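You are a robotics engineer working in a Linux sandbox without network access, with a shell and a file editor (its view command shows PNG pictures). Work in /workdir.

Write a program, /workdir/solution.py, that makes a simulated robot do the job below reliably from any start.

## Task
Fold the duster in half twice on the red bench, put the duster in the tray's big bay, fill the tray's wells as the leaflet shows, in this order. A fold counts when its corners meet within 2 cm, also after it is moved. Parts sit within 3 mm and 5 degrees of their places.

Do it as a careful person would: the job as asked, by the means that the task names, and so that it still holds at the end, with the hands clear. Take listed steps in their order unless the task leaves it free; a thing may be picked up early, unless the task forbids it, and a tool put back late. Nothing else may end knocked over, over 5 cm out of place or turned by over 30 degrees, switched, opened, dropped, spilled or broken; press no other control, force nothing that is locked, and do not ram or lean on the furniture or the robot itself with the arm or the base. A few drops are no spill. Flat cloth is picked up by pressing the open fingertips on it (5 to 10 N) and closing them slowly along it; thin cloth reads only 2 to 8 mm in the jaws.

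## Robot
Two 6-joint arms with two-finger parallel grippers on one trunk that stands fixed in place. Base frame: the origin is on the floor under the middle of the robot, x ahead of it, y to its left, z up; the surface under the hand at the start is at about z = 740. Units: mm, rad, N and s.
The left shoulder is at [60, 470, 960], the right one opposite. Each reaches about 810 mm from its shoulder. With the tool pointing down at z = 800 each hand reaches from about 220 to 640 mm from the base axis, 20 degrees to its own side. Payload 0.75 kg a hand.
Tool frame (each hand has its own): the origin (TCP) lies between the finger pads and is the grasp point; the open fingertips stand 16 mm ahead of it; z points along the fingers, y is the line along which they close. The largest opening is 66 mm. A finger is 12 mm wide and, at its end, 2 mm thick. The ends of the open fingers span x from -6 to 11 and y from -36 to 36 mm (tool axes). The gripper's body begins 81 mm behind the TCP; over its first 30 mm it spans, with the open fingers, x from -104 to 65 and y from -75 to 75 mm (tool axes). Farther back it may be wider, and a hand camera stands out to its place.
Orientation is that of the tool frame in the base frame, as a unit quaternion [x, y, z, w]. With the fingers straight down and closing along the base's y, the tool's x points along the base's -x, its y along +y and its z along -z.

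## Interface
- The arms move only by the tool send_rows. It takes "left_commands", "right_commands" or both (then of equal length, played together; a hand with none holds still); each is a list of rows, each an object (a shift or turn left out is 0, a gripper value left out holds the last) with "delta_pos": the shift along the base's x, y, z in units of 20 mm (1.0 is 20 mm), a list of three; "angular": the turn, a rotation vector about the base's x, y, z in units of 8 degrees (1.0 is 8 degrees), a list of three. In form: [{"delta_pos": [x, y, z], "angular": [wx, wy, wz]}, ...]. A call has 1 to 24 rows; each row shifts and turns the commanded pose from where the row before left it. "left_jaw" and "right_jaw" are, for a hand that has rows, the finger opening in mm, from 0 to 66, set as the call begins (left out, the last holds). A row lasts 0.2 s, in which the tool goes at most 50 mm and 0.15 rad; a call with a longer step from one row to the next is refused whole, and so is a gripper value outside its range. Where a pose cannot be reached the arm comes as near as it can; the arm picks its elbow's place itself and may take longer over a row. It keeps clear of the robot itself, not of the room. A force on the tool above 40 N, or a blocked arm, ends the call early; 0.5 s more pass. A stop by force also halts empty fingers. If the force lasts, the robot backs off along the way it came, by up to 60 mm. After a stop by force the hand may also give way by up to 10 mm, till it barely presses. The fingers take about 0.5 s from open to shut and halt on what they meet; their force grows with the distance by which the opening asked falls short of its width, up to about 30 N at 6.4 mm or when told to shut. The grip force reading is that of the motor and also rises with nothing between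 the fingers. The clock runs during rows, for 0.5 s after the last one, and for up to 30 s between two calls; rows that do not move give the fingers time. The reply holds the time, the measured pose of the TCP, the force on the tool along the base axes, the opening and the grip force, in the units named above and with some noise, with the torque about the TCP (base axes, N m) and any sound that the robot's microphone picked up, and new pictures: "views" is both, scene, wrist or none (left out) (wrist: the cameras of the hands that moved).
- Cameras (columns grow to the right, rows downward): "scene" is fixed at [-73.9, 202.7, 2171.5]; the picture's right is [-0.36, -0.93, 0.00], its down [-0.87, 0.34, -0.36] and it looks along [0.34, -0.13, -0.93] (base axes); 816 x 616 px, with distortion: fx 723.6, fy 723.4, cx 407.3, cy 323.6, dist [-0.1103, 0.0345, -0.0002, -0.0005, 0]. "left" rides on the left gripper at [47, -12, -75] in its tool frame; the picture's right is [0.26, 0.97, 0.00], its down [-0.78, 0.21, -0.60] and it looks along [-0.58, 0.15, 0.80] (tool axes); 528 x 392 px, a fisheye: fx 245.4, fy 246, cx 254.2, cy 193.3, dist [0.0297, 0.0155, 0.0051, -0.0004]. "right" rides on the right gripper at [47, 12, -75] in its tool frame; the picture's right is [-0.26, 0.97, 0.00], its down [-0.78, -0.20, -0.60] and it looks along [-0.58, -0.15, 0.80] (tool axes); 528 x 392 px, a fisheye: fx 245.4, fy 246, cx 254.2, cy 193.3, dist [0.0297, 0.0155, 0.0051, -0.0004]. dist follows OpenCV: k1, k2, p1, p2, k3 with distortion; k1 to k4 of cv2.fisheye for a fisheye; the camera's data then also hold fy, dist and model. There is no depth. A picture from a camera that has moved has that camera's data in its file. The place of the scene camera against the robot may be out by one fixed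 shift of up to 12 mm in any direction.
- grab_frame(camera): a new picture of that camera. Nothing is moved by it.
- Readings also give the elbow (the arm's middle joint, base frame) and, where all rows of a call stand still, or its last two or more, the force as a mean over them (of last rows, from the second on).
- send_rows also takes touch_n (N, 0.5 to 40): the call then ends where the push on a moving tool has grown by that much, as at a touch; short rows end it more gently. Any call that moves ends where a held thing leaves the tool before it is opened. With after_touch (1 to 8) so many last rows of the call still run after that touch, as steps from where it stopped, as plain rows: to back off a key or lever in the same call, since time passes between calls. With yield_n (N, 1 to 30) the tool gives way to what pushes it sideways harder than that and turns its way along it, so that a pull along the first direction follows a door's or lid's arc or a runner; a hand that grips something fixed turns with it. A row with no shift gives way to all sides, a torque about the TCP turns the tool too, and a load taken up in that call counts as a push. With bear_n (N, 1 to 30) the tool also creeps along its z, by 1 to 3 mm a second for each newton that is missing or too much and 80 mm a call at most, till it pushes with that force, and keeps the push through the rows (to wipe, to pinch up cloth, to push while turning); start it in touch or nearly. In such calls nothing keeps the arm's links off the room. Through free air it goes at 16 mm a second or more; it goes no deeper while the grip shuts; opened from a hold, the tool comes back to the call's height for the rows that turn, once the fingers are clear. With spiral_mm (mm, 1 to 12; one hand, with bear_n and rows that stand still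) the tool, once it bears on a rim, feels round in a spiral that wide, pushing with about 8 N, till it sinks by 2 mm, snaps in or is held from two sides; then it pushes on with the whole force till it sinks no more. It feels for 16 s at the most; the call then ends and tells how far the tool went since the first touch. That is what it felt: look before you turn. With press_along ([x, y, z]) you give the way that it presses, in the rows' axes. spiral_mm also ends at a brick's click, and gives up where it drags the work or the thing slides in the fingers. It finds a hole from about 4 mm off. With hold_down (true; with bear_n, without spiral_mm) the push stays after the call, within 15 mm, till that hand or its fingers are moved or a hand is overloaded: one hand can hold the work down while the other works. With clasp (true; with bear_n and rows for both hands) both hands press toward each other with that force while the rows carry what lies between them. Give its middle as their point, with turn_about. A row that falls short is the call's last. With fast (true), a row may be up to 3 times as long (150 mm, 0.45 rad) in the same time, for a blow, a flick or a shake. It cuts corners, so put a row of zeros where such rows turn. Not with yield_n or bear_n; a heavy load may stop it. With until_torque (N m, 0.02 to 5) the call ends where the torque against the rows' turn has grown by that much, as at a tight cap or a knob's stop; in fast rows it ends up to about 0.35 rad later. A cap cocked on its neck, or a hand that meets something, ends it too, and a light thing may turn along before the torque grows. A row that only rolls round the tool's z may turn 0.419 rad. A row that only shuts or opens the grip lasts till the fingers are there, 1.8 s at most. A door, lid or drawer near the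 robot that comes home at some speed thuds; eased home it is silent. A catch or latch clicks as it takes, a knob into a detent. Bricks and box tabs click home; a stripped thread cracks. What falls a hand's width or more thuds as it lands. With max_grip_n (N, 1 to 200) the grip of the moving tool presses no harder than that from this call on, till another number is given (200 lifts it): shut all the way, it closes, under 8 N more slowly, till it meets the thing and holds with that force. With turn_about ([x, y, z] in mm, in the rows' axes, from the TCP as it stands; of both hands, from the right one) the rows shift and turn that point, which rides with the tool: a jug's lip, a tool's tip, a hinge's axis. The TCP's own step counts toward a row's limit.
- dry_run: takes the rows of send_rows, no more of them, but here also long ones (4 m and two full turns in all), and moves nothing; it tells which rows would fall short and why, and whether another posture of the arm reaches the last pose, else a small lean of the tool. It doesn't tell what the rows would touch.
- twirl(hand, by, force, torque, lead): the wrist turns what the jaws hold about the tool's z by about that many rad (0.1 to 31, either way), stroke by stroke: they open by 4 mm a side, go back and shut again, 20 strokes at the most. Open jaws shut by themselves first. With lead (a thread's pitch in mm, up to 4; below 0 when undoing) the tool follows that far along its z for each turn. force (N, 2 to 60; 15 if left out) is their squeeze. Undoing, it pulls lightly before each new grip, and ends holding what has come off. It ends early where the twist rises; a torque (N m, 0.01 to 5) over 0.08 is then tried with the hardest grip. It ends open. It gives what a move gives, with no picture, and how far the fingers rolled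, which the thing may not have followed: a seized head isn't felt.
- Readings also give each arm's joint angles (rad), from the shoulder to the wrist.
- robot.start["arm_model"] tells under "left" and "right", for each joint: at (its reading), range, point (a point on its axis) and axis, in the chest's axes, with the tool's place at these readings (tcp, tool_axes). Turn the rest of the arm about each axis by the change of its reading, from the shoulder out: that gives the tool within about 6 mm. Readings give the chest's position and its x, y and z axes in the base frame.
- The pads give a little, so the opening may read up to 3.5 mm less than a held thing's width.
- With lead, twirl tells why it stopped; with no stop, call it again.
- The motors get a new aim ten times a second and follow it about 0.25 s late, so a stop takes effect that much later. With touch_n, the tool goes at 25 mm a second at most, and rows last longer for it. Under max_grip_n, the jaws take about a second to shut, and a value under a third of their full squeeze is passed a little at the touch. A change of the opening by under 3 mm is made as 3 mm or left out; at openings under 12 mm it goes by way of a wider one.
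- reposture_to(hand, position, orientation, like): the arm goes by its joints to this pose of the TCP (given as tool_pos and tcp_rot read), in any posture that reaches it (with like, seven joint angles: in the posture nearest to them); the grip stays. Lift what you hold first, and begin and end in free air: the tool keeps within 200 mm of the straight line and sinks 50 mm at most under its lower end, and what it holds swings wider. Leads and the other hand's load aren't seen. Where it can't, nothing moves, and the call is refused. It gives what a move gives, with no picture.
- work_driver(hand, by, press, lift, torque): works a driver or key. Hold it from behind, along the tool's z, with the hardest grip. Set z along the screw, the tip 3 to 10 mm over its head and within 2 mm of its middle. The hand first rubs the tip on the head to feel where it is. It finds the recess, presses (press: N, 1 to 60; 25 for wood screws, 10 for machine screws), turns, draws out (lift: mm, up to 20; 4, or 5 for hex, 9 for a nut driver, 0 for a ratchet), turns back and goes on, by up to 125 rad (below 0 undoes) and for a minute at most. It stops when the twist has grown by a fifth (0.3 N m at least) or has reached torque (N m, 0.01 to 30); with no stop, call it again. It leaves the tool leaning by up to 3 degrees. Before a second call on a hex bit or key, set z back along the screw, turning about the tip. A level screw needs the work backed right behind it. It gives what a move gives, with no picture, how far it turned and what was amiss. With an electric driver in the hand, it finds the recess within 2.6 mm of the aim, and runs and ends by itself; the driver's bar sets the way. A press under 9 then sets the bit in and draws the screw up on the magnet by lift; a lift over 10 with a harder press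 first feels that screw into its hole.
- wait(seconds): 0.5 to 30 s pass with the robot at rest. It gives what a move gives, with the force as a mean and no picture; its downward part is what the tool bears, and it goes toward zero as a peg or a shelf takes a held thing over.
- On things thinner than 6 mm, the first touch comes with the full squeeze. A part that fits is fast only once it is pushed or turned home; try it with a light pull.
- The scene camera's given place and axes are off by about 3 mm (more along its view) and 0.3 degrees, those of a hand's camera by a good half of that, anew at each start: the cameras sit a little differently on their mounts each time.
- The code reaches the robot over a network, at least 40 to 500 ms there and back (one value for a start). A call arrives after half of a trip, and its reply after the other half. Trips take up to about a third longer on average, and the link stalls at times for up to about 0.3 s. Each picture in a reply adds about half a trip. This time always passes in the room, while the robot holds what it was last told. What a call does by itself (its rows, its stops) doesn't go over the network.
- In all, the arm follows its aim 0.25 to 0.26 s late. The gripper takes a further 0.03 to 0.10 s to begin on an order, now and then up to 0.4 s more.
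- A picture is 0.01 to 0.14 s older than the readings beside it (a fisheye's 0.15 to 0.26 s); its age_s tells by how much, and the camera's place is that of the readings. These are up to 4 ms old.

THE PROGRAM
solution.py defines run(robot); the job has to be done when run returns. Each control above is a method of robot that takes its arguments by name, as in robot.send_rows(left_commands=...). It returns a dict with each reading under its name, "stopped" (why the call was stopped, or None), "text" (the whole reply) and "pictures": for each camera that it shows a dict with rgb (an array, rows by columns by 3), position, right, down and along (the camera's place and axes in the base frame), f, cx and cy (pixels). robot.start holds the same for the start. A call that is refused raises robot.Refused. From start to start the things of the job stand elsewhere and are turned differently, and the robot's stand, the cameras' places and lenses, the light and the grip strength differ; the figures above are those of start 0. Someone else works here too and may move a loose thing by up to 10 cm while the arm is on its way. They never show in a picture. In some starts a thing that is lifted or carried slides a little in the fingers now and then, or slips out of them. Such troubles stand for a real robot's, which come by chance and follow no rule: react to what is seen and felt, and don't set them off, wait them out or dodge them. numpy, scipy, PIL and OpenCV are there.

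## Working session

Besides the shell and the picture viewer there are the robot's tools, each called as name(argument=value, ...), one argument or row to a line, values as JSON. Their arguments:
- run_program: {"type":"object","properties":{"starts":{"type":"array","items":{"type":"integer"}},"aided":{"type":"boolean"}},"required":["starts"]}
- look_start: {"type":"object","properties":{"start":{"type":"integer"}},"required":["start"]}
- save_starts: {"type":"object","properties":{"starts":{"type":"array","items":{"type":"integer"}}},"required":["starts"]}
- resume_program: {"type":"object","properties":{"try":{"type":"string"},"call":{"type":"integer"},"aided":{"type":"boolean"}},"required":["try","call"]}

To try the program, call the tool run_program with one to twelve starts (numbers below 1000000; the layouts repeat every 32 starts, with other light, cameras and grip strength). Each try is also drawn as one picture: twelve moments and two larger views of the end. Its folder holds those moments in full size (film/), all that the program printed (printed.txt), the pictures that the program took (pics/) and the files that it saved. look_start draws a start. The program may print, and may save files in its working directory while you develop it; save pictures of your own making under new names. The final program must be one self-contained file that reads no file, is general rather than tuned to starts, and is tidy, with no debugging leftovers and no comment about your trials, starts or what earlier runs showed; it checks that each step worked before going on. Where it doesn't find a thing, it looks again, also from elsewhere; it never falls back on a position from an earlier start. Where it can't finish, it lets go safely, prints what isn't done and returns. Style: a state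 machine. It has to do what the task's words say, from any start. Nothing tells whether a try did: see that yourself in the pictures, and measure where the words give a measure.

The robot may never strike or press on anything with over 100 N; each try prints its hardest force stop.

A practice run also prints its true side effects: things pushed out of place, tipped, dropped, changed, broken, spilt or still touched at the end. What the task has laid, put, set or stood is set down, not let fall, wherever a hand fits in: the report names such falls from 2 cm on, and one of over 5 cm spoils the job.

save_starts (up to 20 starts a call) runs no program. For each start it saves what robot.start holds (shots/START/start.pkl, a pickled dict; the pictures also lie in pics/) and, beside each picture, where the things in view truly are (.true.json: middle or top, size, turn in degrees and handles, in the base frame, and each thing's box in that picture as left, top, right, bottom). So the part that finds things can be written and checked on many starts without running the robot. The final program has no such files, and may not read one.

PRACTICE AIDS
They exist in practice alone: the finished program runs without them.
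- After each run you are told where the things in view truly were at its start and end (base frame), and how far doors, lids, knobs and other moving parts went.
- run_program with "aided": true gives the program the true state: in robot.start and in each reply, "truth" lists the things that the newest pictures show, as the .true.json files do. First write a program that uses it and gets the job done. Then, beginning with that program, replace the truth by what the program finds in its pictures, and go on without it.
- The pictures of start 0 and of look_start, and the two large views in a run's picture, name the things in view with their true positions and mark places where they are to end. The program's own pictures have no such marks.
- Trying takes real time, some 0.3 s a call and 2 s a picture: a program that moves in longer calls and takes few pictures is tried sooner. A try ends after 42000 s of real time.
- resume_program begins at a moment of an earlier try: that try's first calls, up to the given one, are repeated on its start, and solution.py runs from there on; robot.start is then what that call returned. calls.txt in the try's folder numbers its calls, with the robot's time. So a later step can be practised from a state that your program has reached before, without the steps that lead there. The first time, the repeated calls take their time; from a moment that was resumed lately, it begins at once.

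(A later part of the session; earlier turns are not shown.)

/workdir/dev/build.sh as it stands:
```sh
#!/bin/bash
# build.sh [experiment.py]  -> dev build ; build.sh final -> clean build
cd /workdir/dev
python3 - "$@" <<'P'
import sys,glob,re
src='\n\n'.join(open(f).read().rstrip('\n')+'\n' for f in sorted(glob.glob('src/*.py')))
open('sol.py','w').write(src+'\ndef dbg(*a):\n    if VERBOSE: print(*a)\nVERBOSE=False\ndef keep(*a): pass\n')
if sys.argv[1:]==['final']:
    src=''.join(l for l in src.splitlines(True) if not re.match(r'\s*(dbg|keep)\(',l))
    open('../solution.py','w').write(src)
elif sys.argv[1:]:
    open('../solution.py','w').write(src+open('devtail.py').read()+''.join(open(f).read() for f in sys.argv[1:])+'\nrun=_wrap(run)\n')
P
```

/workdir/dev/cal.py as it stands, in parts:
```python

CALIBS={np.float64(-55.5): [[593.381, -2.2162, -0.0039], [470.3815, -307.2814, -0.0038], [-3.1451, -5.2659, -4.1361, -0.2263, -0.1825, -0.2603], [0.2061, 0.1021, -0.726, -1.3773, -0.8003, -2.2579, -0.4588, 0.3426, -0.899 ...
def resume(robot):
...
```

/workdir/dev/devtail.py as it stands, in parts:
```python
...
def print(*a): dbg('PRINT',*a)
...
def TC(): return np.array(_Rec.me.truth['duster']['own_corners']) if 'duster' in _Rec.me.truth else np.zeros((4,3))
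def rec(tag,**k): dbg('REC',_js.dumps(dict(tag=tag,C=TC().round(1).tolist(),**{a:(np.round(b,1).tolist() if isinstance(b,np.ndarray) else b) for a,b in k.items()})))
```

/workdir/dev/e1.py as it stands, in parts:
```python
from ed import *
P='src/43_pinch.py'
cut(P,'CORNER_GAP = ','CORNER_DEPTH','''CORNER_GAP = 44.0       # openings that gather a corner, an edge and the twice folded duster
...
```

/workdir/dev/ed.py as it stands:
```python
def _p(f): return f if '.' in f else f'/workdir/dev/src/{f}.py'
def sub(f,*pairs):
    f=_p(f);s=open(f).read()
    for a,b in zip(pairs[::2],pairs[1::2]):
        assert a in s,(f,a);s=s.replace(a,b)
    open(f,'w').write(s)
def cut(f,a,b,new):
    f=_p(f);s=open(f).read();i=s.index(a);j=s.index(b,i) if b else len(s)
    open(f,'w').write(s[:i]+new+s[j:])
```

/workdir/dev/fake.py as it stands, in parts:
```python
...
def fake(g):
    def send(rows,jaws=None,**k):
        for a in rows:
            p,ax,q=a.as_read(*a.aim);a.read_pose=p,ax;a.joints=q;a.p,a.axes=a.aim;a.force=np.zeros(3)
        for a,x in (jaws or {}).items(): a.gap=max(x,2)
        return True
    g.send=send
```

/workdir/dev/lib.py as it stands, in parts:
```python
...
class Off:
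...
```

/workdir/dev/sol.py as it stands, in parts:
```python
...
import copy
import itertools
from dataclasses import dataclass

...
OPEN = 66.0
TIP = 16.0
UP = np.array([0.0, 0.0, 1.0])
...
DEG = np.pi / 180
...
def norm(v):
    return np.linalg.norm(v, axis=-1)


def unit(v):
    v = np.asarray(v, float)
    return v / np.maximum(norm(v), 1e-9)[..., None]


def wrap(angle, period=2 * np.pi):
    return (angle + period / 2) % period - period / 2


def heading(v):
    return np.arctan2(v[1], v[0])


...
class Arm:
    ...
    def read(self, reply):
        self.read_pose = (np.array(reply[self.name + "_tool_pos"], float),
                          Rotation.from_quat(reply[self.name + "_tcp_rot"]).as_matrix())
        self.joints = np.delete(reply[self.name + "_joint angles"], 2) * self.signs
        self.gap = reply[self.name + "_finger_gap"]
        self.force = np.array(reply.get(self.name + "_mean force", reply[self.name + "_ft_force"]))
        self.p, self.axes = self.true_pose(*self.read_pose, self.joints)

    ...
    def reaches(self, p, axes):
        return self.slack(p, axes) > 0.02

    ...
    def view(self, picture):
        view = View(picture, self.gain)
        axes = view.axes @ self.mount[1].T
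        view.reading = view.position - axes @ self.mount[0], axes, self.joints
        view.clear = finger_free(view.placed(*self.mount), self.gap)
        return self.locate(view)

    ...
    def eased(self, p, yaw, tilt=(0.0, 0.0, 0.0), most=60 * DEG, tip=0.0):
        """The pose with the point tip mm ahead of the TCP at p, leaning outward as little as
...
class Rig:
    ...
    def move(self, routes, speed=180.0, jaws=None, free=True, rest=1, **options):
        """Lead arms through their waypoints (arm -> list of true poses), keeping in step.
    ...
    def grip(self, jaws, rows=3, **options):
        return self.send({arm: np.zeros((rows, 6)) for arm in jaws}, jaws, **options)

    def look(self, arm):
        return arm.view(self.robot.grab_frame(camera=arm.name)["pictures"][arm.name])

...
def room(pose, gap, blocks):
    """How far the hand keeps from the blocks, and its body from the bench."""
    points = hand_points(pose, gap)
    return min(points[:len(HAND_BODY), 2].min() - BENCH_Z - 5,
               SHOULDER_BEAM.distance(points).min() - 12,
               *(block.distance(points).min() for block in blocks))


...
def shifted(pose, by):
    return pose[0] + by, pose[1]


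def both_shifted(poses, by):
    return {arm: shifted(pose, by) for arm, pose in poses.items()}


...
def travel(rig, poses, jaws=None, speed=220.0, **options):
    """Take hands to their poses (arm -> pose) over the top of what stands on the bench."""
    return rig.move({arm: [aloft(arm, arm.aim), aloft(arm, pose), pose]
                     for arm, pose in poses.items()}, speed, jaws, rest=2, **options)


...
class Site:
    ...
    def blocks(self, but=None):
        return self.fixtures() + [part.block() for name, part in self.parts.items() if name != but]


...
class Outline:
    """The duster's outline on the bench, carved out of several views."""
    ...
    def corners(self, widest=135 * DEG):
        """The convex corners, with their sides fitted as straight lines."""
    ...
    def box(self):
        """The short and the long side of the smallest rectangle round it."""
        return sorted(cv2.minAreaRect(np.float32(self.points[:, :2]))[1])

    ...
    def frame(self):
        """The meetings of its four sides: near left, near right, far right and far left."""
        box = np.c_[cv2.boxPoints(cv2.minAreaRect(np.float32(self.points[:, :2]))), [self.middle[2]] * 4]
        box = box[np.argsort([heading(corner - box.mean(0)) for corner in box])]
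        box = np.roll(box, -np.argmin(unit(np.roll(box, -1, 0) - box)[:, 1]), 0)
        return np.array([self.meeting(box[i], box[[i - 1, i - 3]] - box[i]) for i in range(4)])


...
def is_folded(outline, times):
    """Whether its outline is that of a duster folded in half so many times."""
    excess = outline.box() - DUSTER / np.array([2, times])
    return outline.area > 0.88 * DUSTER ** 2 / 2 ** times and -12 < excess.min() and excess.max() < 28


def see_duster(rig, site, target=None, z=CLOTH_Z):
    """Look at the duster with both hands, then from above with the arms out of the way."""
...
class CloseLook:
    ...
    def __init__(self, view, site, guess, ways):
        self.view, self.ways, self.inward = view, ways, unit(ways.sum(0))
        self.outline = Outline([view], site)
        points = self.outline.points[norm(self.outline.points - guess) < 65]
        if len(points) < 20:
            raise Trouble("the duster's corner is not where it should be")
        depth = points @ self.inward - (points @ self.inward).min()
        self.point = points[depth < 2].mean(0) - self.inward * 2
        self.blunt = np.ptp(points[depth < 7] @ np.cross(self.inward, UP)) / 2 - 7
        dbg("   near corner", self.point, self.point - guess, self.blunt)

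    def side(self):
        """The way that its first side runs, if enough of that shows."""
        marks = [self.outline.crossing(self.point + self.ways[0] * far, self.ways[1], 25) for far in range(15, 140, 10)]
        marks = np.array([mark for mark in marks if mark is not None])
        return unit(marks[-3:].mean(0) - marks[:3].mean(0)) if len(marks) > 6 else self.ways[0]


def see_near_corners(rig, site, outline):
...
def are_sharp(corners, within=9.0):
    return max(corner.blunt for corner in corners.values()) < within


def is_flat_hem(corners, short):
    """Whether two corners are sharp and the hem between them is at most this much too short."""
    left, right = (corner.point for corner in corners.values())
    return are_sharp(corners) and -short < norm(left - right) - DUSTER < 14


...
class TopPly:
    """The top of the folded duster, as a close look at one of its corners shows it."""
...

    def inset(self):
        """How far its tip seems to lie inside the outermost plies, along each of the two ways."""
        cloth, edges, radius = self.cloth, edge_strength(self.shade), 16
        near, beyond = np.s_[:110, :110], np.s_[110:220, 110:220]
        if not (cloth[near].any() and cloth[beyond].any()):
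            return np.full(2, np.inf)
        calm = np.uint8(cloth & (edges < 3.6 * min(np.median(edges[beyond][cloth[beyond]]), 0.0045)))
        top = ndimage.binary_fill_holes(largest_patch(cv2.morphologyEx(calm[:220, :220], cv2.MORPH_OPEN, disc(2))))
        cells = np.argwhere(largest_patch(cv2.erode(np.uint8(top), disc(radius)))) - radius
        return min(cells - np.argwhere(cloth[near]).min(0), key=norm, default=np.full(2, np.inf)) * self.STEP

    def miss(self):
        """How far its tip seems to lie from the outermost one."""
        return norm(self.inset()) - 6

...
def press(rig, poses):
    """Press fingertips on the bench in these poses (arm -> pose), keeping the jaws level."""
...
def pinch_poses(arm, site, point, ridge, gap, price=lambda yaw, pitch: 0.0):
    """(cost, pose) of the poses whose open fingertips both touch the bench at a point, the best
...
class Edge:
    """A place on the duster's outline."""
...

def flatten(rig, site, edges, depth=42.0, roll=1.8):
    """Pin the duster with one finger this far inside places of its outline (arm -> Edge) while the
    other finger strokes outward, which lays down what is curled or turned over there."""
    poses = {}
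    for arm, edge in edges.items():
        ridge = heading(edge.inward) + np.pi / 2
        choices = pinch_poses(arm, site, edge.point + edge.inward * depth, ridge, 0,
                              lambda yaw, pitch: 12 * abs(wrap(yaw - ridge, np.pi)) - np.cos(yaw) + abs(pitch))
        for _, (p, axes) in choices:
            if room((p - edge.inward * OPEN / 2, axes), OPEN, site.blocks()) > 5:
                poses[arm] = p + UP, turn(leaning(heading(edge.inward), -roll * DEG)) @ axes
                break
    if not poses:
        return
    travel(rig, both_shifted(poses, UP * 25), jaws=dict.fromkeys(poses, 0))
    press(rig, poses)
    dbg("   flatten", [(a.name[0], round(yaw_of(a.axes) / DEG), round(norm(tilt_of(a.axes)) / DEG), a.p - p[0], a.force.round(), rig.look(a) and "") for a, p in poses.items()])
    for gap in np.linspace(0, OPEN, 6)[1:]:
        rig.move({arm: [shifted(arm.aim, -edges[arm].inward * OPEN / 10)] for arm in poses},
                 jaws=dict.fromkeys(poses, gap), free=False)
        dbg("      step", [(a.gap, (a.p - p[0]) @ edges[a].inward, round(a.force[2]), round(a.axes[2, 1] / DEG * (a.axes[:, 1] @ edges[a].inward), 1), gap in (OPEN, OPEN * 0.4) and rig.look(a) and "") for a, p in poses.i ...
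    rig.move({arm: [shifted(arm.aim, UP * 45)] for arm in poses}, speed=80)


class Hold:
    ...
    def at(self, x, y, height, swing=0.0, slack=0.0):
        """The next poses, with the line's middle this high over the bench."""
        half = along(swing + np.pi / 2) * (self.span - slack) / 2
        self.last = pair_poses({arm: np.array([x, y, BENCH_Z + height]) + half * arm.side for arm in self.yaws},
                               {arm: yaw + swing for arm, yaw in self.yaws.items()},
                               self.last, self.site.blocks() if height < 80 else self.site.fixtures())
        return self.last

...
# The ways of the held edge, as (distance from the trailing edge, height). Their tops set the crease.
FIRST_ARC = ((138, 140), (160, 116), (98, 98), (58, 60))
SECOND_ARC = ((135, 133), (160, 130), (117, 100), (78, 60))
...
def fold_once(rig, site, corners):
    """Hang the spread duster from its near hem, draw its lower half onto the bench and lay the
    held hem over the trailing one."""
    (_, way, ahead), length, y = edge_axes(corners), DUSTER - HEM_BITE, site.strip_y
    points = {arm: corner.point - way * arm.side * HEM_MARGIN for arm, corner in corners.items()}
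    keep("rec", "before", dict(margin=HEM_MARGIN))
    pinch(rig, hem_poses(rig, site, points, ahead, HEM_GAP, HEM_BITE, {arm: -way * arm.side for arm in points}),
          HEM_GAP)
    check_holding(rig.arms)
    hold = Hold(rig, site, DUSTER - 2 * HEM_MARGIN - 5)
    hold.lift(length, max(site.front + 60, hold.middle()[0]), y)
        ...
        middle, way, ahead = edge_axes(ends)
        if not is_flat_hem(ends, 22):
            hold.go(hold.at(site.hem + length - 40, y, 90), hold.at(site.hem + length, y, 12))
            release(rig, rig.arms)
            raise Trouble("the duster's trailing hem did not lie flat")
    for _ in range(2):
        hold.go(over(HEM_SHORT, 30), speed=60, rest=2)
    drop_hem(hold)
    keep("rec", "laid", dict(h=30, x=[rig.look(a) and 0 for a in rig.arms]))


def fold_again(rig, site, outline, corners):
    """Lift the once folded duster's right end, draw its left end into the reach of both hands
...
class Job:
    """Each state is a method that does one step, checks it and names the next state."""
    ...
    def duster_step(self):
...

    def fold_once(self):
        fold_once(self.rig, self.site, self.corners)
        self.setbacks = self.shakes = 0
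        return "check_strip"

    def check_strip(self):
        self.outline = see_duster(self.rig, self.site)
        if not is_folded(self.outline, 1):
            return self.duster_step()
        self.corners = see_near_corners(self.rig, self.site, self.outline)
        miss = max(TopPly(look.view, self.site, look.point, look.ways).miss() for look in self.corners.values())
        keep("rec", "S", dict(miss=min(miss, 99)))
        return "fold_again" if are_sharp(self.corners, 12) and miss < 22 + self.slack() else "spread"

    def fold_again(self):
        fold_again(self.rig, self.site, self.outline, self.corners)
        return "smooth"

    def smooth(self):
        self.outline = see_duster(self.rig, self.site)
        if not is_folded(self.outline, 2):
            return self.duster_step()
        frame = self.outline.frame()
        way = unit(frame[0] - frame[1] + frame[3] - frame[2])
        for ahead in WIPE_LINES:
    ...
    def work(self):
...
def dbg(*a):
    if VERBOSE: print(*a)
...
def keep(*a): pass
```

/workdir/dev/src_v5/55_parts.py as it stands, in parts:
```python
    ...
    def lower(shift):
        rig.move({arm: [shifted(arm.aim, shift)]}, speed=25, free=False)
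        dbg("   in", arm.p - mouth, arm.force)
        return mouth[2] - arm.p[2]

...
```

```bash
cd /workdir/dev; cat > e2.py <<'P'
from ed import *
sub('43_pinch','def flatten(rig, site, edges, depth=42.0, roll=1.8):','def flatten(rig, site, edges):',
'''this far inside places of its outline (arm -> Edge) while the
    other finger strokes''','''near places of its outline (arm -> Edge) while the other
    finger strokes''','edge.inward * depth, ridge','edge.inward * 50, ridge','-roll * DEG','-2 * DEG')
cut('43_pinch','        dbg("      step"','    rig.move({arm: [shifted(arm.aim, UP * 45)]','')
sub('40_cloth','''        self.view, self.ways, self.inward = view, ways, unit(ways.sum(0))
        self.outline = Outline([view], site)
''','''        self.view, self.site, self.ways, self.inward = view, site, ways, unit(ways.sum(0))
        self.outline = Outline([view], site)
''','''    def side(self):
''','''    @functools.cached_property
    def top(self):
        return TopPly(self.view, self.site, self.point, self.ways)

    def side(self):
''','''    def inset(self):''','''    @functools.cached_property
    def inset(self):''','norm(self.inset())','norm(self.inset)')
sub('00_head','import itertools\n','import functools\nimport itertools\n')
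sub('45_fold','FIRST_ARC = ((138, 140), (160, 116),','FIRST_ARC = ((138, 139), (160, 115),',
'''    held hem over the trailing one."""''','''    held hem over the trailing one. Gives the trailing one's ends."""''',
'''    keep("rec", "laid", dict(h=30, x=[rig.look(a) and 0 for a in rig.arms]))
''','''    keep("rec", "laid", dict(h=30, x=rig.look(rig.left) and 0))
    return ends
''')
cut('60_job','    def fold_once(self):','    def fold_again(self):','''    def fold_once(self):
        self.corners = fold_once(self.rig, self.site, self.corners)
        self.setbacks = self.shakes = 0
        return "check_strip"

    def check_strip(self):
        """A top ply that falls short is stroked out; one that overshoots the lower can't be mended."""
        rig, site, slack = self.rig, self.site, self.slack()
        self.outline = see_duster(rig, site)
        if not is_folded(self.outline, 1):
            return self.duster_step()
        lower, self.corners = self.corners, see_near_corners(rig, site, self.outline)
        keep("rec", "S0", dict(miss=np.array([min(c.top.miss(), 99) for c in self.corners.values()]), b=np.array([c.blunt for c in self.corners.values()]), o=np.array([max(c.overshoot(lower[a]), -99) for a, c in self.corners.items()])))
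        if max(look.overshoot(lower[arm]) for arm, look in self.corners.items()) > 10.5 + slack:
            return "spread"
        short = {arm: look for arm, look in self.corners.items() if look.top.miss() > 10}
        if short:
            flatten(rig, site, short)
            self.corners = see_near_corners(rig, site, self.outline)
            keep("rec", "S1", dict(miss=np.array([min(c.top.miss(), 99) for c in self.corners.values()]), b=np.array([c.blunt for c in self.corners.values()])))
        miss = max(look.top.miss() for look in self.corners.values())
        return "fold_again" if are_sharp(self.corners, 7 + slack) and miss < 16 + slack else "spread"

''')
sub('40_cloth','''    def side(self):
''','''    def overshoot(self, lower):
        """How far the top ply reaches beyond a corner that was seen before it was laid over that."""
        return (lower.point - self.point) @ self.ways[0] - self.top.inset[0] + 8

    def side(self):
''')
P
python3 e2.py; cat > exp39.py <<'P'

def crimp(rig,site,edges,depth,gap=34):
    poses={}
    for arm,edge in edges.items():
        ridge = heading(edge.inward) + np.pi / 2
        ch = pinch_poses(arm, site, edge.point + edge.inward * depth, ridge, gap+10,lambda yaw, pitch: 12 * abs(wrap(yaw - ridge, np.pi)) - np.cos(yaw) + abs(pitch))
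        if ch: poses[arm]=shifted(ch[0][1],UP)
    if not poses: return
    travel(rig, both_shifted(poses, UP * 30), jaws=dict.fromkeys(poses, gap))
    press(rig, poses)
    rig.grip(dict.fromkeys(poses, 0), rows=8, max_grip_n=40)
    g=[a.gap for a in poses]
    rig.grip(dict.fromkeys(poses, gap+6), rows=5)
    rig.move({arm: [shifted(p, UP * 40)] for arm,p in poses.items()}, speed=80)
    rig.look(next(iter(poses)))
    return g
def multi(rig,site,o,tag,all=True):
    arm,F=rig.left,o.frame();W=unit(F[[3,1]]-F[0])
    pose=arm.eased(F[0] + W.sum(0) * 6 + UP * 34, heading(W.sum(0)), tip=TIP)
    if not pose: return []
    ms=[]
    for a,sh in list(enumerate(([0,0],[-45,0],[-35,-35],[0,-50])))[::1 if all else 2]:
        p=shifted(pose,np.array(sh)@W)
        if arm.reaches(*p) and room(p,OPEN,site.blocks())>5:
            (rig.move({arm:[p]},rest=2,jaws={arm:OPEN}) if norm(arm.p-p[0])<120 else travel(rig,{arm:p},jaws={arm:OPEN}))
            v=rig.look(arm);keep('peek',F,TC(),tag,a);ms.append(round(float(min(TopPly(v,site,F[0],W).miss(),99))))
    return ms
class Job3(Job):
    STATES={k:(100,v[1]) for k,v in Job.STATES.items()}
    def smooth(s):
        rec('F2',p=1)
        return Job.smooth(s)
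    def slack(s): return 0
    def ready_hem(s):
        rig,site=s.rig,s.site
        s.setbacks, s.balks = s.setbacks + 1, s.balks + 1
        s.corners = see_near_corners(rig, site, s.outline)
        for k in range(2):
            if not are_sharp(s.corners, 3.5):
                rec("E0",b=np.array([c.blunt for c in s.corners.values()]));rec('roll',v=k)
                E={arm: corner for arm, corner in s.corners.items() if corner.blunt >= 3.5}
                if k: crimp(rig,site,E,14)
                else: flatten(rig, site, E)
                s.corners = see_near_corners(rig, site, s.outline)
                rec("E1",b=np.array([c.blunt for c in s.corners.values()]))
        return "fold_once" if is_flat_hem(s.corners, 12) else Job.ready_hem(s)
    def check_packet(s):
        rig,site=s.rig,s.site
        s.outline=o=see_duster(rig,site)
        if not is_folded(o,2): return s.duster_step()
        F=o.frame();W=unit(F[[3,1]]-F[0])
        rec('X',ms=multi(rig,site,o,'X'),F=F,box=np.array(o.box()))
        for k in RNG.permutation(2):
            e={rig.left:Edge(F[0],unit(W.sum(0))) if k else Edge(F[0]+W[0]*22,W[1])}
            g=crimp(rig,site,e,28 if k else 22)
            rec('Y',k=int(k),g=g)
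            flatten(rig,site,e)
            rec('Z',ms=multi(rig,site,o,'Z',False))
        travel(rig,{rig.left:rig.left.rest})
        return 'done' if s.rig.robot.tt>1200 else 'shake_out'
    def shake_out(s): return 'done' if s.rig.robot.tt>1350 else Job.shake_out(s)
    def spread(s): return 'done' if s.rig.robot.tt>1480 else Job.spread(s)
    def read_duster(s): return 'done' if s.rig.robot.tt>1520 else Job.read_duster(s)
def run(robot):
    global RNG
    RNG=np.random.default_rng(int(abs(robot.start['left_tool_pos'][0])*1000+robot.start['right_tool_pos'][2]*10))
    Job3(robot).work()
P
sed -i 's/\.inset()/.inset/' r37.py; ./build.sh exp39.py; python3 --version; cat > t28.py <<'P'
from lib import *
import sol,os
from fake import fake
os.chdir('/workdir/tmp')
G=sol.__dict__
exec(open('/workdir/dev/devtail.py').read()+open('/workdir/dev/exp39.py').read(),G)
import types
G['_Rec'].me=types.SimpleNamespace(truth={},tt=0);G['RNG']=np.random.default_rng(0)
o=Off('062',214);o.at(129);rig,site=o.rig,o.site
V={i:o.view(i) for i in range(100,200) if o.l.L[i][2]['pictures']}
print([(i,list(o.l.L[i][2]['pictures'])) for i in V])
fake(rig);rig.robot.tt=0
J=G['Job3'].__new__(G['Job3']);J.rig,J.site,J.name=rig,site,None;J.setbacks=J.balks=0
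def use(i,j):
    ks=[k for k in V if k<i and 'scene' in o.l.L[k][2]['pictures']][-1];ks=[k for k in V if k<=ks][-3:]
    G['see_duster']=lambda *a:sol.Outline([V[k] for k in ks],site)
    rig.look=lambda a:V[i if a is rig.left else j]
use(128,129)
J.outline=G['see_duster']();J.corners=sol.see_near_corners(rig,site,J.outline)
print(J.check_strip());print(J.ready_hem())
use(197,197);print(J.check_packet())
print(''.join(l[:200]+'\n' for l in open('log.txt') if 'REC' in l))
P
python3 t28.py
```

```text
Python 3.13.15
[(102, ['left']), (103, ['right']), (111, ['left']), (112, ['right']), (114, ['left']), (115, ['right']), (120, ['left']), (121, ['right']), (123, ['left']), (124, ['right']), (126, ['scene']), (128, ['left']), (129, ['right']), (133, ['left']), (134, ['right']), (140, ['left']), (141, ['right']), (144, ['left']), (145, ['right']), (148, ['left']), (149, ['right']), (155, ['left']), (156, ['right']), (164, ['left']), (166, ['left']), (169, ['left']), (172, ['left']), (174, ['left']), (175, ['right']), (177, ['scene']), (183, ['left']), (189, ['left']), (192, ['left']), (193, ['right']), (195, ['scene']), (197, ['left'])]
spread
fold_once
shake_out
[-1] REC {"tag": "S0", "C": [[0.0, 0.0, 0.0], [0.0, 0.0, 0.0], [0.0, 0.0, 0.0], [0.0, 0.0, 0.0]], "miss": [23.7, 1.2], "b": [-0.1, 0.1], "o": [-20.5, 4.0]}

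[-1] REC {"tag": "S1", "C": [[0.0, 0.0, 0.0], [0.0, 0.0, 0.0], [0.0, 0.0, 0.0], [0.0, 0.0, 0.0]], "miss": [23.7, 1.2], "b": [-0.1, 0.1]}

[-1] REC {"tag": "X", "C": [[0.0, 0.0, 0.0], [0.0, 0.0, 0.0], [0.0, 0.0, 0.0], [0.0, 0.0, 0.0]], "ms": [9, 9, 9, 9], "F": [[331.8, 132.4, 742.0], [326.3, -28.4, 742.0], [485.1, -28.6, 742.0], [489.2, 
[-1] REC {"tag": "Y", "C": [[0.0, 0.0, 0.0], [0.0, 0.0, 0.0], [0.0, 0.0, 0.0], [0.0, 0.0, 0.0]], "k": 0, "g": [2]}

[-1] REC {"tag": "Z", "C": [[0.0, 0.0, 0.0], [0.0, 0.0, 0.0], [0.0, 0.0, 0.0], [0.0, 0.0, 0.0]], "ms": [9, 9]}

[-1] REC {"tag": "Y", "C": [[0.0, 0.0, 0.0], [0.0, 0.0, 0.0], [0.0, 0.0, 0.0], [0.0, 0.0, 0.0]], "k": 1, "g": [2]}

[-1] REC {"tag": "Z", "C": [[0.0, 0.0, 0.0], [0.0, 0.0, 0.0], [0.0, 0.0, 0.0], [0.0, 0.0, 0.0]], "ms": [9, 9]}
```

```bash
cd /workdir; for d in runs/062_*; do grep -E "nearest corner|drag|pinched|PRINT shake|STATE shake|first grip" $d/log.txt | grep -B6 "get hold" | sed "s/array//g; s/np.float64//g" | cut -c1-90 | awk -v s=${d: -3} '{printf "%s%s", (NR==1?s" ":""), $0; printf /PRINT/?"\n":" ; "}' | sed 's/\[[0-9]*\] *//g; s/  */ /g; s/PRINT shake_out: the//; s/ hand can.t.*//'; done
```

```text
214 pinched [2.1] [([356.4, 54.2, 754.6])] ; nearest corner [ 474.5 -119.1 742. ] 106.00 ; drag [ 30. 90. -69.9] 60.86 ; nearest corner [511.2 -10.9 742. ] 87.43 ; drag [ 30. -90. 2.7] 30.63 ; nearest corner [488.5 -94.3 742. ] 143.44 ;  left
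216 pinched [1.6] [([493.3, -4.4, 751.7])] ; nearest corner [429. 157.7 742. ] 113.40 ; drag [ 30. -90. 31.4] 77.10 ; nearest corner [507.2 209.2 742. ] 129.75 ; drag [ 30. -90. -0.7] 60.04 ; nearest corner [490.7 -29.8 742. ] 118.11 ;  right
219 pinched [8.1] [([ 374.8, -176.1, 759.1])] ; nearest corner [535.5 -19.8 742. ] 136.69 ; drag [ 30. -90. -62.8] 28.20 ; nearest corner [518.8 -87.1 742. ] 104.86 ; drag [30. 90. 0.1] 30.39 ; nearest corner [534.3 -64.3 742. ] 96.85 ;  left
-- ; pinched [2.0] [([435. , 58.6, 748.2])] ; nearest corner [538.8 -60.2 742. ] 102.87 ; drag [ 30. 90. -63.4] 65.41 ; nearest corner [538.7 -59.8 742. ] 98.36 ; drag [30. 90. 0.6] False ; drag [30. 90. 55.6] False ;  left
221 pinched [2.3] [([416. , -5.7, 749.3])] ; nearest corner [541.7 44.4 742. ] 90.92 ; drag [ 30. -90. -68.9] 12.56 ; nearest corner [544.4 -82.1 742. ] 139.05 ; drag [30. 90. 0.1] 21.22 ; nearest corner [563.3 18.8 742. ] 127.72 ;  left
-- ; nearest corner [478.6 11.7 742. ] 101.10 ; drag [ 30. -90. -64.7] 35.14 ; nearest corner [ 477.2 -104.5 742. ] 108.78 ; drag [ 30. -90. -0.7] 3.87 ; drag [ 30. -90. 54.3] 26.42 ; nearest corner [ 530.1 -223.2 742. ] 113.91 ;  left
223 pinched [1.6] [([548.8, 17. , 748.9])] ; nearest corner [473.8 51.5 742. ] 131.82 ; drag [30. 90. 31.1] 71.00 ; nearest corner [488. 105.5 742. ] 129.58 ; drag [ 30. -90. 9.3] 88.28 ; nearest corner [490.5 108.9 742. ] 140.57 ;  right
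225 pinched [2.4] [([296. , 101.3, 755.8])] ; nearest corner [400.2 143.6 742. ] 95.74 ; drag [ 30. -90. 32.] 77.28 ; nearest corner [430.4 152.4 742. ] 108.35 ; drag [ 30. -90. -1.6] 56.65 ; nearest corner [472.1 57.7 742. ] 92.11 ;  right
-- ; pinched [4.5] [([489.6, 4.6, 752.4])] ; nearest corner [543.1 -13.5 742. ] 140.60 ; drag [ 30. -90. -64.7] 15.48 ; nearest corner [546.5 -20.3 742. ] 122.43 ; drag [ 30. -90. 0.1] -19.63 ; drag [ 30. -90. 55.1] 7.52 ;  left
```

run_program(
  starts=[226,227,228,229,230,231,232,233,234,235,236,237],
  aided=true,
)

```text
start 226: the program ran to its end; ended at 1300 s after 587 calls; force stops 0; side effects: none; picture: runs/063_start226/film.png
truly, at the start (base frame, mm): duster middle [424.0, 24.0, 756.0], its own corners [[374.0, 139.0, 741.0], [428.0, 52.0, 741.0], [540.0, -75.0, 741.0], [369.0, -31.0, 741.0]], 28% lying open; red bench top [590.0, 0.0, 740.0], turned -90.0 degrees; tray's big bay top [531.0, -305.0, 748.0], turned -90.0 degrees; oil bottle middle [562.0, 277.0, 785.0], turned 127.0 degrees; beeswax tin middle [434.0, 355.0, 758.0], turned -161.0 degrees; soap bottle middle [307.0, 137.0, 785.0], turned 36.0 degrees; black filler stick middle [438.0, 263.0, 768.0], turned -83.0 degrees; red filler stick middle [629.0, 354.0, 768.0], turned 22.0 degrees; cream filler stick middle [547.0, 397.0, 768.0], turned 122.0 degrees; cork rubber middle [761.0, 399.0, 765.0], turned -66.0 degrees; wooden kit tray middle [468.0, -305.0, 756.0], turned -90.0 degrees
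truly, at the end (base frame, mm): duster middle [384.0, 60.0, 744.0], its own corners [[313.0, 135.0, 744.0], [300.0, 130.0, 748.0], [305.0, 132.0, 741.0], [306.0, 127.0, 745.0]], 25% lying open; red bench top [590.0, 0.0, 740.0], turned -90.0 degrees; tray's big bay top [531.0, -305.0, 748.0], turned -90.0 degrees; oil bottle middle [616.0, 438.0, 785.0], turned 144.0 degrees; beeswax tin middle [434.0, 355.0, 758.0], turned -161.0 degrees; soap bottle middle [316.0, 338.0, 785.0], turned 58.0 degrees; black filler stick middle [437.0, 458.0, 768.0], turned -93.0 degrees; red filler stick middle [629.0, 354.0, 768.0], turned 22.0 degrees; cream filler stick middle [547.0, 397.0, 768.0], turned 122.0 degrees; cork rubber middle [761.0, 399.0, 765.0], turned -66.0 degrees; wooden kit tray middle [468.0, -305.0, 756.0], turned -90.0 degrees

start 227: the program ran to its end; ended at 1442 s after 654 calls; force stops 0; side effects: none; picture: runs/063_start227/film.png
truly, at the start (base frame, mm): duster middle [518.0, -63.0, 756.0], its own corners [[445.0, 23.0, 741.0], [501.0, -57.0, 740.0], [627.0, -187.0, 741.0], [463.0, -45.0, 743.0]], 27% lying open; red bench top [590.0, -100.0, 740.0], turned -90.0 degrees; tray's big bay top [531.0, -405.0, 748.0], turned -90.0 degrees; oil bottle middle [700.0, 301.0, 785.0], turned 159.0 degrees; beeswax tin middle [442.0, 166.0, 758.0], turned -165.0 degrees; soap bottle middle [307.0, 291.0, 785.0], turned 91.0 degrees; black filler stick middle [586.0, 153.0, 768.0], turned -157.0 degrees; red filler stick middle [641.0, 239.0, 768.0], turned 174.0 degrees; cream filler stick middle [658.0, 166.0, 768.0], turned -71.0 degrees; cork rubber middle [484.0, 240.0, 765.0], turned 102.0 degrees; wooden kit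 tray middle [468.0, -405.0, 756.0], turned -90.0 degrees
truly, at the end (base frame, mm): duster middle [521.0, 51.0, 752.0], its own corners [[607.0, -109.0, 750.0], [515.0, 38.0, 758.0], [622.0, 165.0, 755.0], [445.0, 129.0, 765.0]], 29% lying open; red bench top [590.0, -100.0, 740.0], turned -90.0 degrees; tray's big bay top [531.0, -405.0, 748.0], turned -90.0 degrees; oil bottle middle [700.0, 301.0, 785.0], turned 159.0 degrees; beeswax tin middle [439.0, 339.0, 758.0], turned -145.0 degrees; soap bottle middle [316.0, 340.0, 785.0], turned 105.0 degrees; black filler stick middle [556.0, 460.0, 768.0], turned -92.0 degrees; red filler stick middle [639.0, 459.0, 768.0], turned 178.0 degrees; cream filler stick middle [725.0, 459.0, 768.0], turned -46.0 degrees; cork rubber middle [476.0, 459.0, 765.0], turned 89.0 degrees; wooden kit tray middle [468.0, -405.0, 756.0], turned -90.0 degrees

start 228: the program ran to its end; ended at 1404 s after 635 calls; force stops 0; side effects: none; picture: runs/063_start228/film.png
truly, at the start (base frame, mm): duster middle [565.0, -53.0, 757.0], its own corners [[480.0, 28.0, 741.0], [552.0, -52.0, 741.0], [697.0, -179.0, 741.0], [504.0, -20.0, 755.0]], 28% lying open; red bench top [640.0, -100.0, 740.0], turned -90.0 degrees; tray's big bay top [581.0, -405.0, 748.0], turned -90.0 degrees; oil bottle middle [621.0, 299.0, 785.0], turned -147.0 degrees; beeswax tin middle [511.0, 137.0, 758.0], turned -15.0 degrees; soap bottle middle [367.0, 132.0, 785.0], turned 89.0 degrees; black filler stick middle [439.0, 316.0, 768.0], turned 103.0 degrees; red filler stick middle [578.0, 360.0, 768.0], turned 30.0 degrees; cream filler stick middle [612.0, 224.0, 768.0], turned 61.0 degrees; cork rubber middle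 [336.0, 281.0, 765.0], turned 176.0 degrees; wooden kit tray middle [518.0, -405.0, 756.0], turned -90.0 degrees
truly, at the end (base frame, mm): duster middle [517.0, 38.0, 749.0], its own corners [[572.0, 206.0, 753.0], [418.0, 98.0, 741.0], [599.0, -68.0, 796.0], [389.0, 1.0, 741.0]], 41% lying open; red bench top [640.0, -100.0, 740.0], turned -90.0 degrees; tray's big bay top [581.0, -405.0, 748.0], turned -90.0 degrees; oil bottle middle [660.0, 326.0, 785.0], turned -141.0 degrees; beeswax tin middle [505.0, 403.0, 758.0], turned 16.0 degrees; soap bottle middle [343.0, 343.0, 785.0], turned 114.0 degrees; black filler stick middle [439.0, 316.0, 768.0], turned 103.0 degrees; red filler stick middle [578.0, 360.0, 768.0], turned 30.0 degrees; cream filler stick middle [603.0, 465.0, 768.0], turned 130.0 degrees; cork rubber middle [340.0, 463.0, 765.0], turned -180.0 degrees; wooden kit tray middle [518.0, -405.0, 756.0], turned -90.0 degrees

start 229: the program ran to its end; ended at 1768 s after 840 calls; force stops 0; side effects: none; picture: runs/063_start229/film.png
truly, at the start (base frame, mm): duster middle [592.0, 29.0, 756.0], its own corners [[552.0, 136.0, 741.0], [588.0, 42.0, 741.0], [671.0, -122.0, 741.0], [517.0, 56.0, 741.0]], 30% lying open; red bench top [640.0, 0.0, 740.0], turned -90.0 degrees; tray's big bay top [581.0, -305.0, 748.0], turned -90.0 degrees; oil bottle middle [447.0, 431.0, 785.0], turned -155.0 degrees; beeswax tin middle [666.0, 414.0, 758.0], turned -17.0 degrees; soap bottle middle [567.0, 413.0, 785.0], turned 164.0 degrees; black filler stick middle [423.0, 226.0, 768.0], turned 161.0 degrees; red filler stick middle [379.0, 504.0, 768.0], turned -71.0 degrees; cream filler stick middle [472.0, 175.0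, 768.0], turned 56.0 degrees; cork rubber middle [694.0, 305.0, 765.0], turned 119.0 degrees
truly, at the end (base frame, mm): duster middle [381.0, 39.0, 744.0], its own corners [[316.0, 118.0, 751.0], [326.0, 125.0, 741.0], [319.0, 128.0, 744.0], [321.0, 128.0, 746.0]], 26% lying open; red bench top [640.0, 0.0, 740.0], turned -90.0 degrees; tray's big bay top [581.0, -305.0, 748.0], turned -90.0 degrees; oil bottle middle [447.0, 431.0, 785.0], turned -155.0 degrees; beeswax tin middle [666.0, 414.0, 758.0], turned -17.0 degrees; soap bottle middle [567.0, 413.0, 785.0], turned 164.0 degrees; black filler stick middle [468.0, 520.0, 768.0], turned 167.0 degrees; red filler stick middle [379.0, 504.0, 768.0], turned -71.0 degrees; cream filler stick middle [547.0, 499.0, 768.0], turned 74.0 degrees; cork rubber middle [694.0, 305.0, 765.0], turned 119.0 degrees; wooden kit tray middle [518.0, -305.0, 756.0], turned -90.0 degrees

start 230: the program ran to its end; ended at 1388 s after 649 calls; force stops 0; side effects: none; picture: runs/063_start230/film.png
truly, at the start (base frame, mm): duster middle [509.0, -80.0, 757.0], its own corners [[474.0, 30.0, 741.0], [503.0, -68.0, 741.0], [572.0, -231.0, 741.0], [477.0, -55.0, 748.0]], 26% lying open; red bench top [590.0, -100.0, 740.0], turned -90.0 degrees; tray's big bay top [531.0, -405.0, 748.0], turned -90.0 degrees; oil bottle middle [542.0, 347.0, 785.0], turned 70.0 degrees; beeswax tin middle [394.0, 71.0, 758.0], turned 31.0 degrees; soap bottle middle [561.0, 267.0, 785.0], turned -111.0 degrees; black filler stick middle [503.0, 169.0, 768.0], turned -102.0 degrees; red filler stick middle [324.0, 51.0, 768.0], turned 113.0 degrees; cream filler stick middle [348.0, 201.0, 768.0], turned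 115.0 degrees; cork rubber middle [352.0, 289.0, 765.0], turned -64.0 degrees; wooden kit tray middle [468.0, -405.0, 756.0], turned -90.0 degrees
truly, at the end (base frame, mm): duster middle [367.0, 52.0, 744.0], its own corners [[313.0, 144.0, 741.0], [314.0, 132.0, 752.0], [319.0, 148.0, 748.0], [313.0, 144.0, 744.0]], 26% lying open; red bench top [590.0, -100.0, 740.0], turned -90.0 degrees; tray's big bay top [531.0, -405.0, 748.0], turned -90.0 degrees; oil bottle middle [542.0, 347.0, 785.0], turned 70.0 degrees; beeswax tin middle [578.0, 460.0, 758.0], turned 80.0 degrees; soap bottle middle [615.0, 378.0, 785.0], turned -91.0 degrees; black filler stick middle [496.0, 459.0, 768.0], turned -91.0 degrees; red filler stick middle [438.0, 380.0, 768.0], turned 167.0 degrees; cream filler stick middle [356.0, 380.0, 768.0], turned 162.0 degrees; cork rubber middle [356.0, 459.0, 765.0], turned -1.0 degrees; wooden kit tray middle [468.0, -405.0, 756.0], turned -90.0 degrees

start 231: the program ran to its end; ended at 1322 s after 696 calls; force stops 0; side effects: none; picture: runs/063_start231/film.png
truly, at the start (base frame, mm): duster middle [546.0, -59.0, 755.0], its own corners [[518.0, 62.0, 741.0], [527.0, -48.0, 741.0], [599.0, -209.0, 741.0], [496.0, -30.0, 741.0]], 28% lying open; red bench top [590.0, -100.0, 740.0], turned -90.0 degrees; tray's big bay top [531.0, -405.0, 748.0], turned -90.0 degrees; oil bottle middle [466.0, 359.0, 785.0], turned -125.0 degrees; beeswax tin middle [400.0, 249.0, 758.0], turned 131.0 degrees; soap bottle middle [343.0, 121.0, 785.0], turned -89.0 degrees; black filler stick middle [297.0, 83.0, 768.0], turned -37.0 degrees; red filler stick middle [578.0, 194.0, 768.0], turned -107.0 degrees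; cream filler stick middle [284.0, 295.0, 768.0], turned -112.0 degrees; cork rubber middle [652.0, 320.0, 765.0], turned -153.0 degrees; wooden kit tray middle [468.0, -405.0, 756.0], turned -90.0 degrees
truly, at the end (base frame, mm): duster middle [409.0, 26.0, 743.0], its own corners [[332.0, 97.0, 745.0], [340.0, 105.0, 746.0], [337.0, 107.0, 753.0], [333.0, 97.0, 743.0]], 26% lying open; red bench top [590.0, -100.0, 740.0], turned -90.0 degrees; tray's big bay top [531.0, -405.0, 748.0], turned -90.0 degrees; oil bottle middle [466.0, 359.0, 785.0], turned -125.0 degrees; beeswax tin middle [377.0, 339.0, 758.0], turned 138.0 degrees; soap bottle middle [399.0, 439.0, 785.0], turned -44.0 degrees; black filler stick middle [297.0, 379.0, 768.0], turned 67.0 degrees; red filler stick middle [581.0, 459.0, 768.0], turned -93.0 degrees; cream filler stick middle [318.0, 460.0, 768.0], turned -93.0 degrees; cork rubber middle [652.0, 320.0, 765.0], turned -153.0 degrees; wooden kit tray middle [468.0, -405.0, 756.0], turned -90.0 degrees

start 232: the program ran to its end; ended at 1794 s after 964 calls; force stops 0; side effects: none; picture: runs/063_start232/film.png
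truly, at the start (base frame, mm): duster middle [464.0, -52.0, 754.0], its own corners [[415.0, 53.0, 741.0], [449.0, -40.0, 741.0], [539.0, -192.0, 741.0], [389.0, -39.0, 741.0]], 30% lying open; red bench top [590.0, -50.0, 740.0], turned -90.0 degrees; tray's big bay top [531.0, -355.0, 748.0], turned -90.0 degrees; oil bottle middle [400.0, 338.0, 785.0], turned 55.0 degrees; beeswax tin middle [608.0, 210.0, 758.0], turned 46.0 degrees; soap bottle middle [370.0, 473.0, 785.0], turned 122.0 degrees; black filler stick middle [321.0, 300.0, 768.0], turned 111.0 degrees; red filler stick middle [473.0, 304.0, 768.0], turned 1.0 degrees; cream filler stick middle [670.0, 167.0, 768.0], turned 5.0 degrees; cork rubber middle [379.0, 192.0, 765.0], turned -99.0 degrees; wooden kit tray middle [468.0, -355.0, 756.0], turned -90.0 degrees
truly, at the end (base frame, mm): duster middle [407.0, 23.0, 743.0], its own corners [[334.0, 93.0, 751.0], [331.0, 103.0, 747.0], [334.0, 109.0, 751.0], [343.0, 78.0, 743.0]], 26% lying open; red bench top [590.0, -50.0, 740.0], turned -90.0 degrees; tray's big bay top [531.0, -355.0, 748.0], turned -90.0 degrees; oil bottle middle [400.0, 338.0, 785.0], turned 55.0 degrees; beeswax tin middle [617.0, 339.0, 758.0], turned 64.0 degrees; soap bottle middle [370.0, 473.0, 785.0], turned 122.0 degrees; black filler stick middle [313.0, 399.0, 768.0], turned 74.0 degrees; red filler stick middle [474.0, 458.0, 768.0], turned -1.0 degrees; cream filler stick middle [678.0, 458.0, 768.0], turned -22.0 degrees; cork rubber middle [435.0, 540.0, 765.0], turned -159.0 degrees; wooden kit tray middle [468.0, -355.0, 756.0], turned -90.0 degrees

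start 233: the program ran to its end; ended at 1375 s after 747 calls; force stops 1, the hardest at 43 N; side effects: none; picture: runs/063_start233/film.png
truly, at the start (base frame, mm): duster middle [566.0, -36.0, 757.0], its own corners [[491.0, 70.0, 743.0], [550.0, 9.0, 741.0], [670.0, -139.0, 741.0], [524.0, -24.0, 776.0]], 21% lying open; red bench top [690.0, -50.0, 740.0], turned -90.0 degrees; tray's big bay top [631.0, -355.0, 748.0], turned -90.0 degrees; oil bottle middle [477.0, 84.0, 785.0], turned -81.0 degrees; beeswax tin middle [706.0, 173.0, 758.0], turned -22.0 degrees; soap bottle middle [541.0, 240.0, 785.0], turned 150.0 degrees; black filler stick middle [568.0, 92.0, 768.0], turned -81.0 degrees; red filler stick middle [491.0, 404.0, 768.0], turned -154.0 degrees; cream filler stick middle [694.0, 355.0, 768.0], turned 36.0 degrees; cork rubber middle [588.0, 355.0, 765.0], turned -76.0 degrees; wooden kit tray middle [568.0, -355.0, 756.0], turned -90.0 degrees
truly, at the end (base frame, mm): duster middle [582.0, 40.0, 749.0], its own corners [[519.0, -43.0, 741.0], [685.0, 171.0, 766.0], [428.0, 80.0, 754.0], [648.0, -110.0, 743.0]], 45% lying open; red bench top [690.0, -50.0, 740.0], turned -90.0 degrees; tray's big bay top [631.0, -355.0, 748.0], turned -90.0 degrees; oil bottle middle [435.0, 340.0, 785.0], turned -61.0 degrees; beeswax tin middle [716.0, 462.0, 758.0], turned -22.0 degrees; soap bottle middle [515.0, 319.0, 785.0], turned 162.0 degrees; black filler stick middle [576.0, 459.0, 768.0], turned -21.0 degrees; red filler stick middle [491.0, 404.0, 768.0], turned -154.0 degrees; cream filler stick middle [694.0, 356.0, 768.0], turned 37.0 degrees; cork rubber middle [588.0, 355.0, 765.0], turned -76.0 degrees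; wooden kit tray middle [568.0, -355.0, 756.0], turned -90.0 degrees

start 234: the program ran to its end; ended at 1343 s after 658 calls; force stops 0; side effects: none; picture: runs/063_start234/film.png
truly, at the start (base frame, mm): duster middle [499.0, 65.0, 754.0], its own corners [[417.0, 141.0, 741.0], [467.0, 45.0, 741.0], [614.0, -48.0, 741.0], [439.0, 87.0, 763.0]], 28% lying open; red bench top [590.0, 0.0, 740.0], turned -90.0 degrees; tray's big bay top [531.0, -305.0, 748.0], turned -90.0 degrees; oil bottle middle [690.0, 176.0, 785.0], turned 150.0 degrees; beeswax tin middle [459.0, 516.0, 758.0], turned 24.0 degrees; soap bottle middle [603.0, 442.0, 785.0], turned 71.0 degrees; black filler stick middle [543.0, 288.0, 768.0], turned -166.0 degrees; red filler stick middle [363.0, 277.0, 768.0], turned 127.0 degrees; cream filler stick middle [579.0, 365.0, 768.0], turned 99.0 degrees; cork rubber middle [664.0, 379.0, 765.0], turned -111.0 degrees; wooden kit tray middle [468.0, -305.0, 756.0], turned -90.0 degrees
truly, at the end (base frame, mm): duster middle [401.0, 23.0, 744.0], its own corners [[318.0, 76.0, 741.0], [323.0, 61.0, 745.0], [304.0, 62.0, 753.0], [306.0, 72.0, 749.0]], 26% lying open; red bench top [590.0, 0.0, 740.0], turned -90.0 degrees; tray's big bay top [531.0, -305.0, 748.0], turned -90.0 degrees; oil bottle middle [677.0, 276.0, 785.0], turned 152.0 degrees; beeswax tin middle [459.0, 516.0, 758.0], turned 24.0 degrees; soap bottle middle [603.0, 442.0, 785.0], turned 71.0 degrees; black filler stick middle [516.0, 437.0, 768.0], turned 175.0 degrees; red filler stick middle [355.0, 457.0, 768.0], turned 177.0 degrees; cream filler stick middle [579.0, 365.0, 768.0], turned 99.0 degrees; cork rubber middle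 [664.0, 379.0, 765.0], turned -111.0 degrees; wooden kit tray middle [468.0, -305.0, 756.0], turned -90.0 degrees

start 235: the program ran to its end; ended at 1612 s after 779 calls; force stops 0; side effects: none; picture: runs/063_start235/film.png
truly, at the start (base frame, mm): duster middle [461.0, -91.0, 758.0], its own corners [[450.0, 31.0, 741.0], [466.0, -70.0, 740.0], [528.0, -226.0, 741.0], [384.0, -91.0, 741.0]], 29% lying open; red bench top [590.0, -100.0, 740.0], turned -90.0 degrees; tray's big bay top [531.0, -405.0, 748.0], turned -90.0 degrees; oil bottle middle [527.0, 158.0, 785.0], turned -33.0 degrees; beeswax tin middle [344.0, 168.0, 758.0], turned 42.0 degrees; soap bottle middle [449.0, 376.0, 785.0], turned -34.0 degrees; black filler stick middle [667.0, 164.0, 768.0], turned 91.0 degrees; red filler stick middle [337.0, 231.0, 768.0], turned -103.0 degrees; cream filler stick middle [663.0, 209.0, 768.0], turned 154.0 degrees; cork rubber middle [398.0, 271.0, 765.0], turned 41.0 degrees; wooden kit tray middle [468.0, -405.0, 756.0], turned -90.0 degrees
truly, at the end (base frame, mm): duster middle [475.0, 24.0, 742.0], its own corners [[312.0, 169.0, 741.0], [551.0, 172.0, 743.0], [574.0, -122.0, 743.0], [354.0, -118.0, 742.0]], 86% lying open; red bench top [590.0, -100.0, 740.0], turned -90.0 degrees; tray's big bay top [531.0, -405.0, 748.0], turned -90.0 degrees; oil bottle middle [576.0, 421.0, 785.0], turned -9.0 degrees; beeswax tin middle [535.0, 341.0, 758.0], turned -163.0 degrees; soap bottle middle [449.0, 376.0, 785.0], turned -34.0 degrees; black filler stick middle [675.0, 402.0, 768.0], turned 146.0 degrees; red filler stick middle [333.0, 381.0, 768.0], turned -108.0 degrees; cream filler stick middle [658.0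, 482.0, 768.0], turned -178.0 degrees; cork rubber middle [394.0, 462.0, 765.0], turned -2.0 degrees; wooden kit tray middle [468.0, -405.0, 756.0], turned -90.0 degrees

start 236: the program ran to its end; ended at 1541 s after 682 calls; force stops 2, the hardest at 49 N; side effects: none; picture: runs/063_start236/film.png
truly, at the start (base frame, mm): duster middle [470.0, -4.0, 755.0], its own corners [[437.0, 109.0, 741.0], [472.0, 14.0, 740.0], [531.0, -150.0, 741.0], [388.0, 0.0, 740.0]], 27% lying open; red bench top [590.0, 0.0, 740.0], turned -90.0 degrees; tray's big bay top [531.0, -305.0, 748.0], turned -90.0 degrees; oil bottle middle [346.0, 223.0, 785.0], turned 162.0 degrees; beeswax tin middle [572.0, 203.0, 758.0], turned 105.0 degrees; soap bottle middle [645.0, 260.0, 785.0], turned 106.0 degrees; black filler stick middle [409.0, 304.0, 768.0], turned 166.0 degrees; red filler stick middle [400.0, 238.0, 768.0], turned 155.0 degrees; cream filler stick middle [473.0, 355.0, 768.0], turned -91.0 degrees; cork rubber middle [543.0, 469.0, 765.0], turned 151.0 degrees; wooden kit tray middle [468.0, -305.0, 756.0], turned -90.0 degrees
truly, at the end (base frame, mm): duster middle [328.0, 3.0, 757.0], its own corners [[260.0, -82.0, 741.0], [303.0, 82.0, 755.0], [236.0, 104.0, 751.0], [306.0, -25.0, 741.0]], 26% lying open; red bench top [590.0, 0.0, 740.0], turned -90.0 degrees; tray's big bay top [531.0, -305.0, 748.0], turned -90.0 degrees; oil bottle middle [356.0, 339.0, 785.0], turned 179.0 degrees; beeswax tin middle [578.0, 338.0, 758.0], turned 121.0 degrees; soap bottle middle [659.0, 338.0, 785.0], turned 113.0 degrees; black filler stick middle [414.0, 459.0, 768.0], turned 179.0 degrees; red filler stick middle [334.0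, 459.0, 768.0], turned -134.0 degrees; cream filler stick middle [473.0, 355.0, 768.0], turned -91.0 degrees; cork rubber middle [543.0, 469.0, 765.0], turned 151.0 degrees; wooden kit tray middle [468.0, -305.0, 756.0], turned -90.0 degrees

start 237: the program ran to its end; ended at 1461 s after 760 calls; force stops 0; side effects: none; picture: runs/063_start237/film.png
truly, at the start (base frame, mm): duster middle [554.0, -74.0, 752.0], its own corners [[519.0, 46.0, 743.0], [553.0, -48.0, 740.0], [617.0, -224.0, 741.0], [488.0, -77.0, 741.0]], 28% lying open; red bench top [590.0, -100.0, 740.0], turned -90.0 degrees; tray's big bay top [531.0, -405.0, 748.0], turned -90.0 degrees; oil bottle middle [626.0, 306.0, 785.0], turned 155.0 degrees; beeswax tin middle [334.0, 95.0, 758.0], turned 66.0 degrees; soap bottle middle [503.0, 103.0, 785.0], turned -113.0 degrees; black filler stick middle [556.0, 188.0, 768.0], turned 2.0 degrees; red filler stick middle [397.0, 130.0, 768.0], turned 45.0 degrees; cream filler stick middle [565.0, 377.0, 768.0], turned -165.0 degrees; cork rubber middle [381.0, 378.0, 765.0], turned 2.0 degrees; wooden kit tray middle [468.0, -405.0, 756.0], turned -90.0 degrees
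truly, at the end (base frame, mm): duster middle [396.0, 29.0, 743.0], its own corners [[318.0, 100.0, 741.0], [320.0, 103.0, 747.0], [318.0, 100.0, 749.0], [319.0, 97.0, 741.0]], 25% lying open; red bench top [590.0, -100.0, 740.0], turned -90.0 degrees; tray's big bay top [531.0, -405.0, 748.0], turned -90.0 degrees; oil bottle middle [654.0, 343.0, 785.0], turned 164.0 degrees; beeswax tin middle [293.0, 341.0, 758.0], turned 147.0 degrees; soap bottle middle [497.0, 342.0, 785.0], turned -90.0 degrees; black filler stick middle [556.0, 462.0, 768.0], turned -2.0 degrees; red filler stick middle [396.0, 461.0, 768.0], turned 91.0 degrees; cream filler stick middle [565.0, 377.0, 768.0], turned -165.0 degrees; cork rubber middle [381.0, 378.0, 765.0], turned 2.0 degrees; wooden kit tray middle [468.0, -405.0, 756.0], turned -90.0 degrees
```

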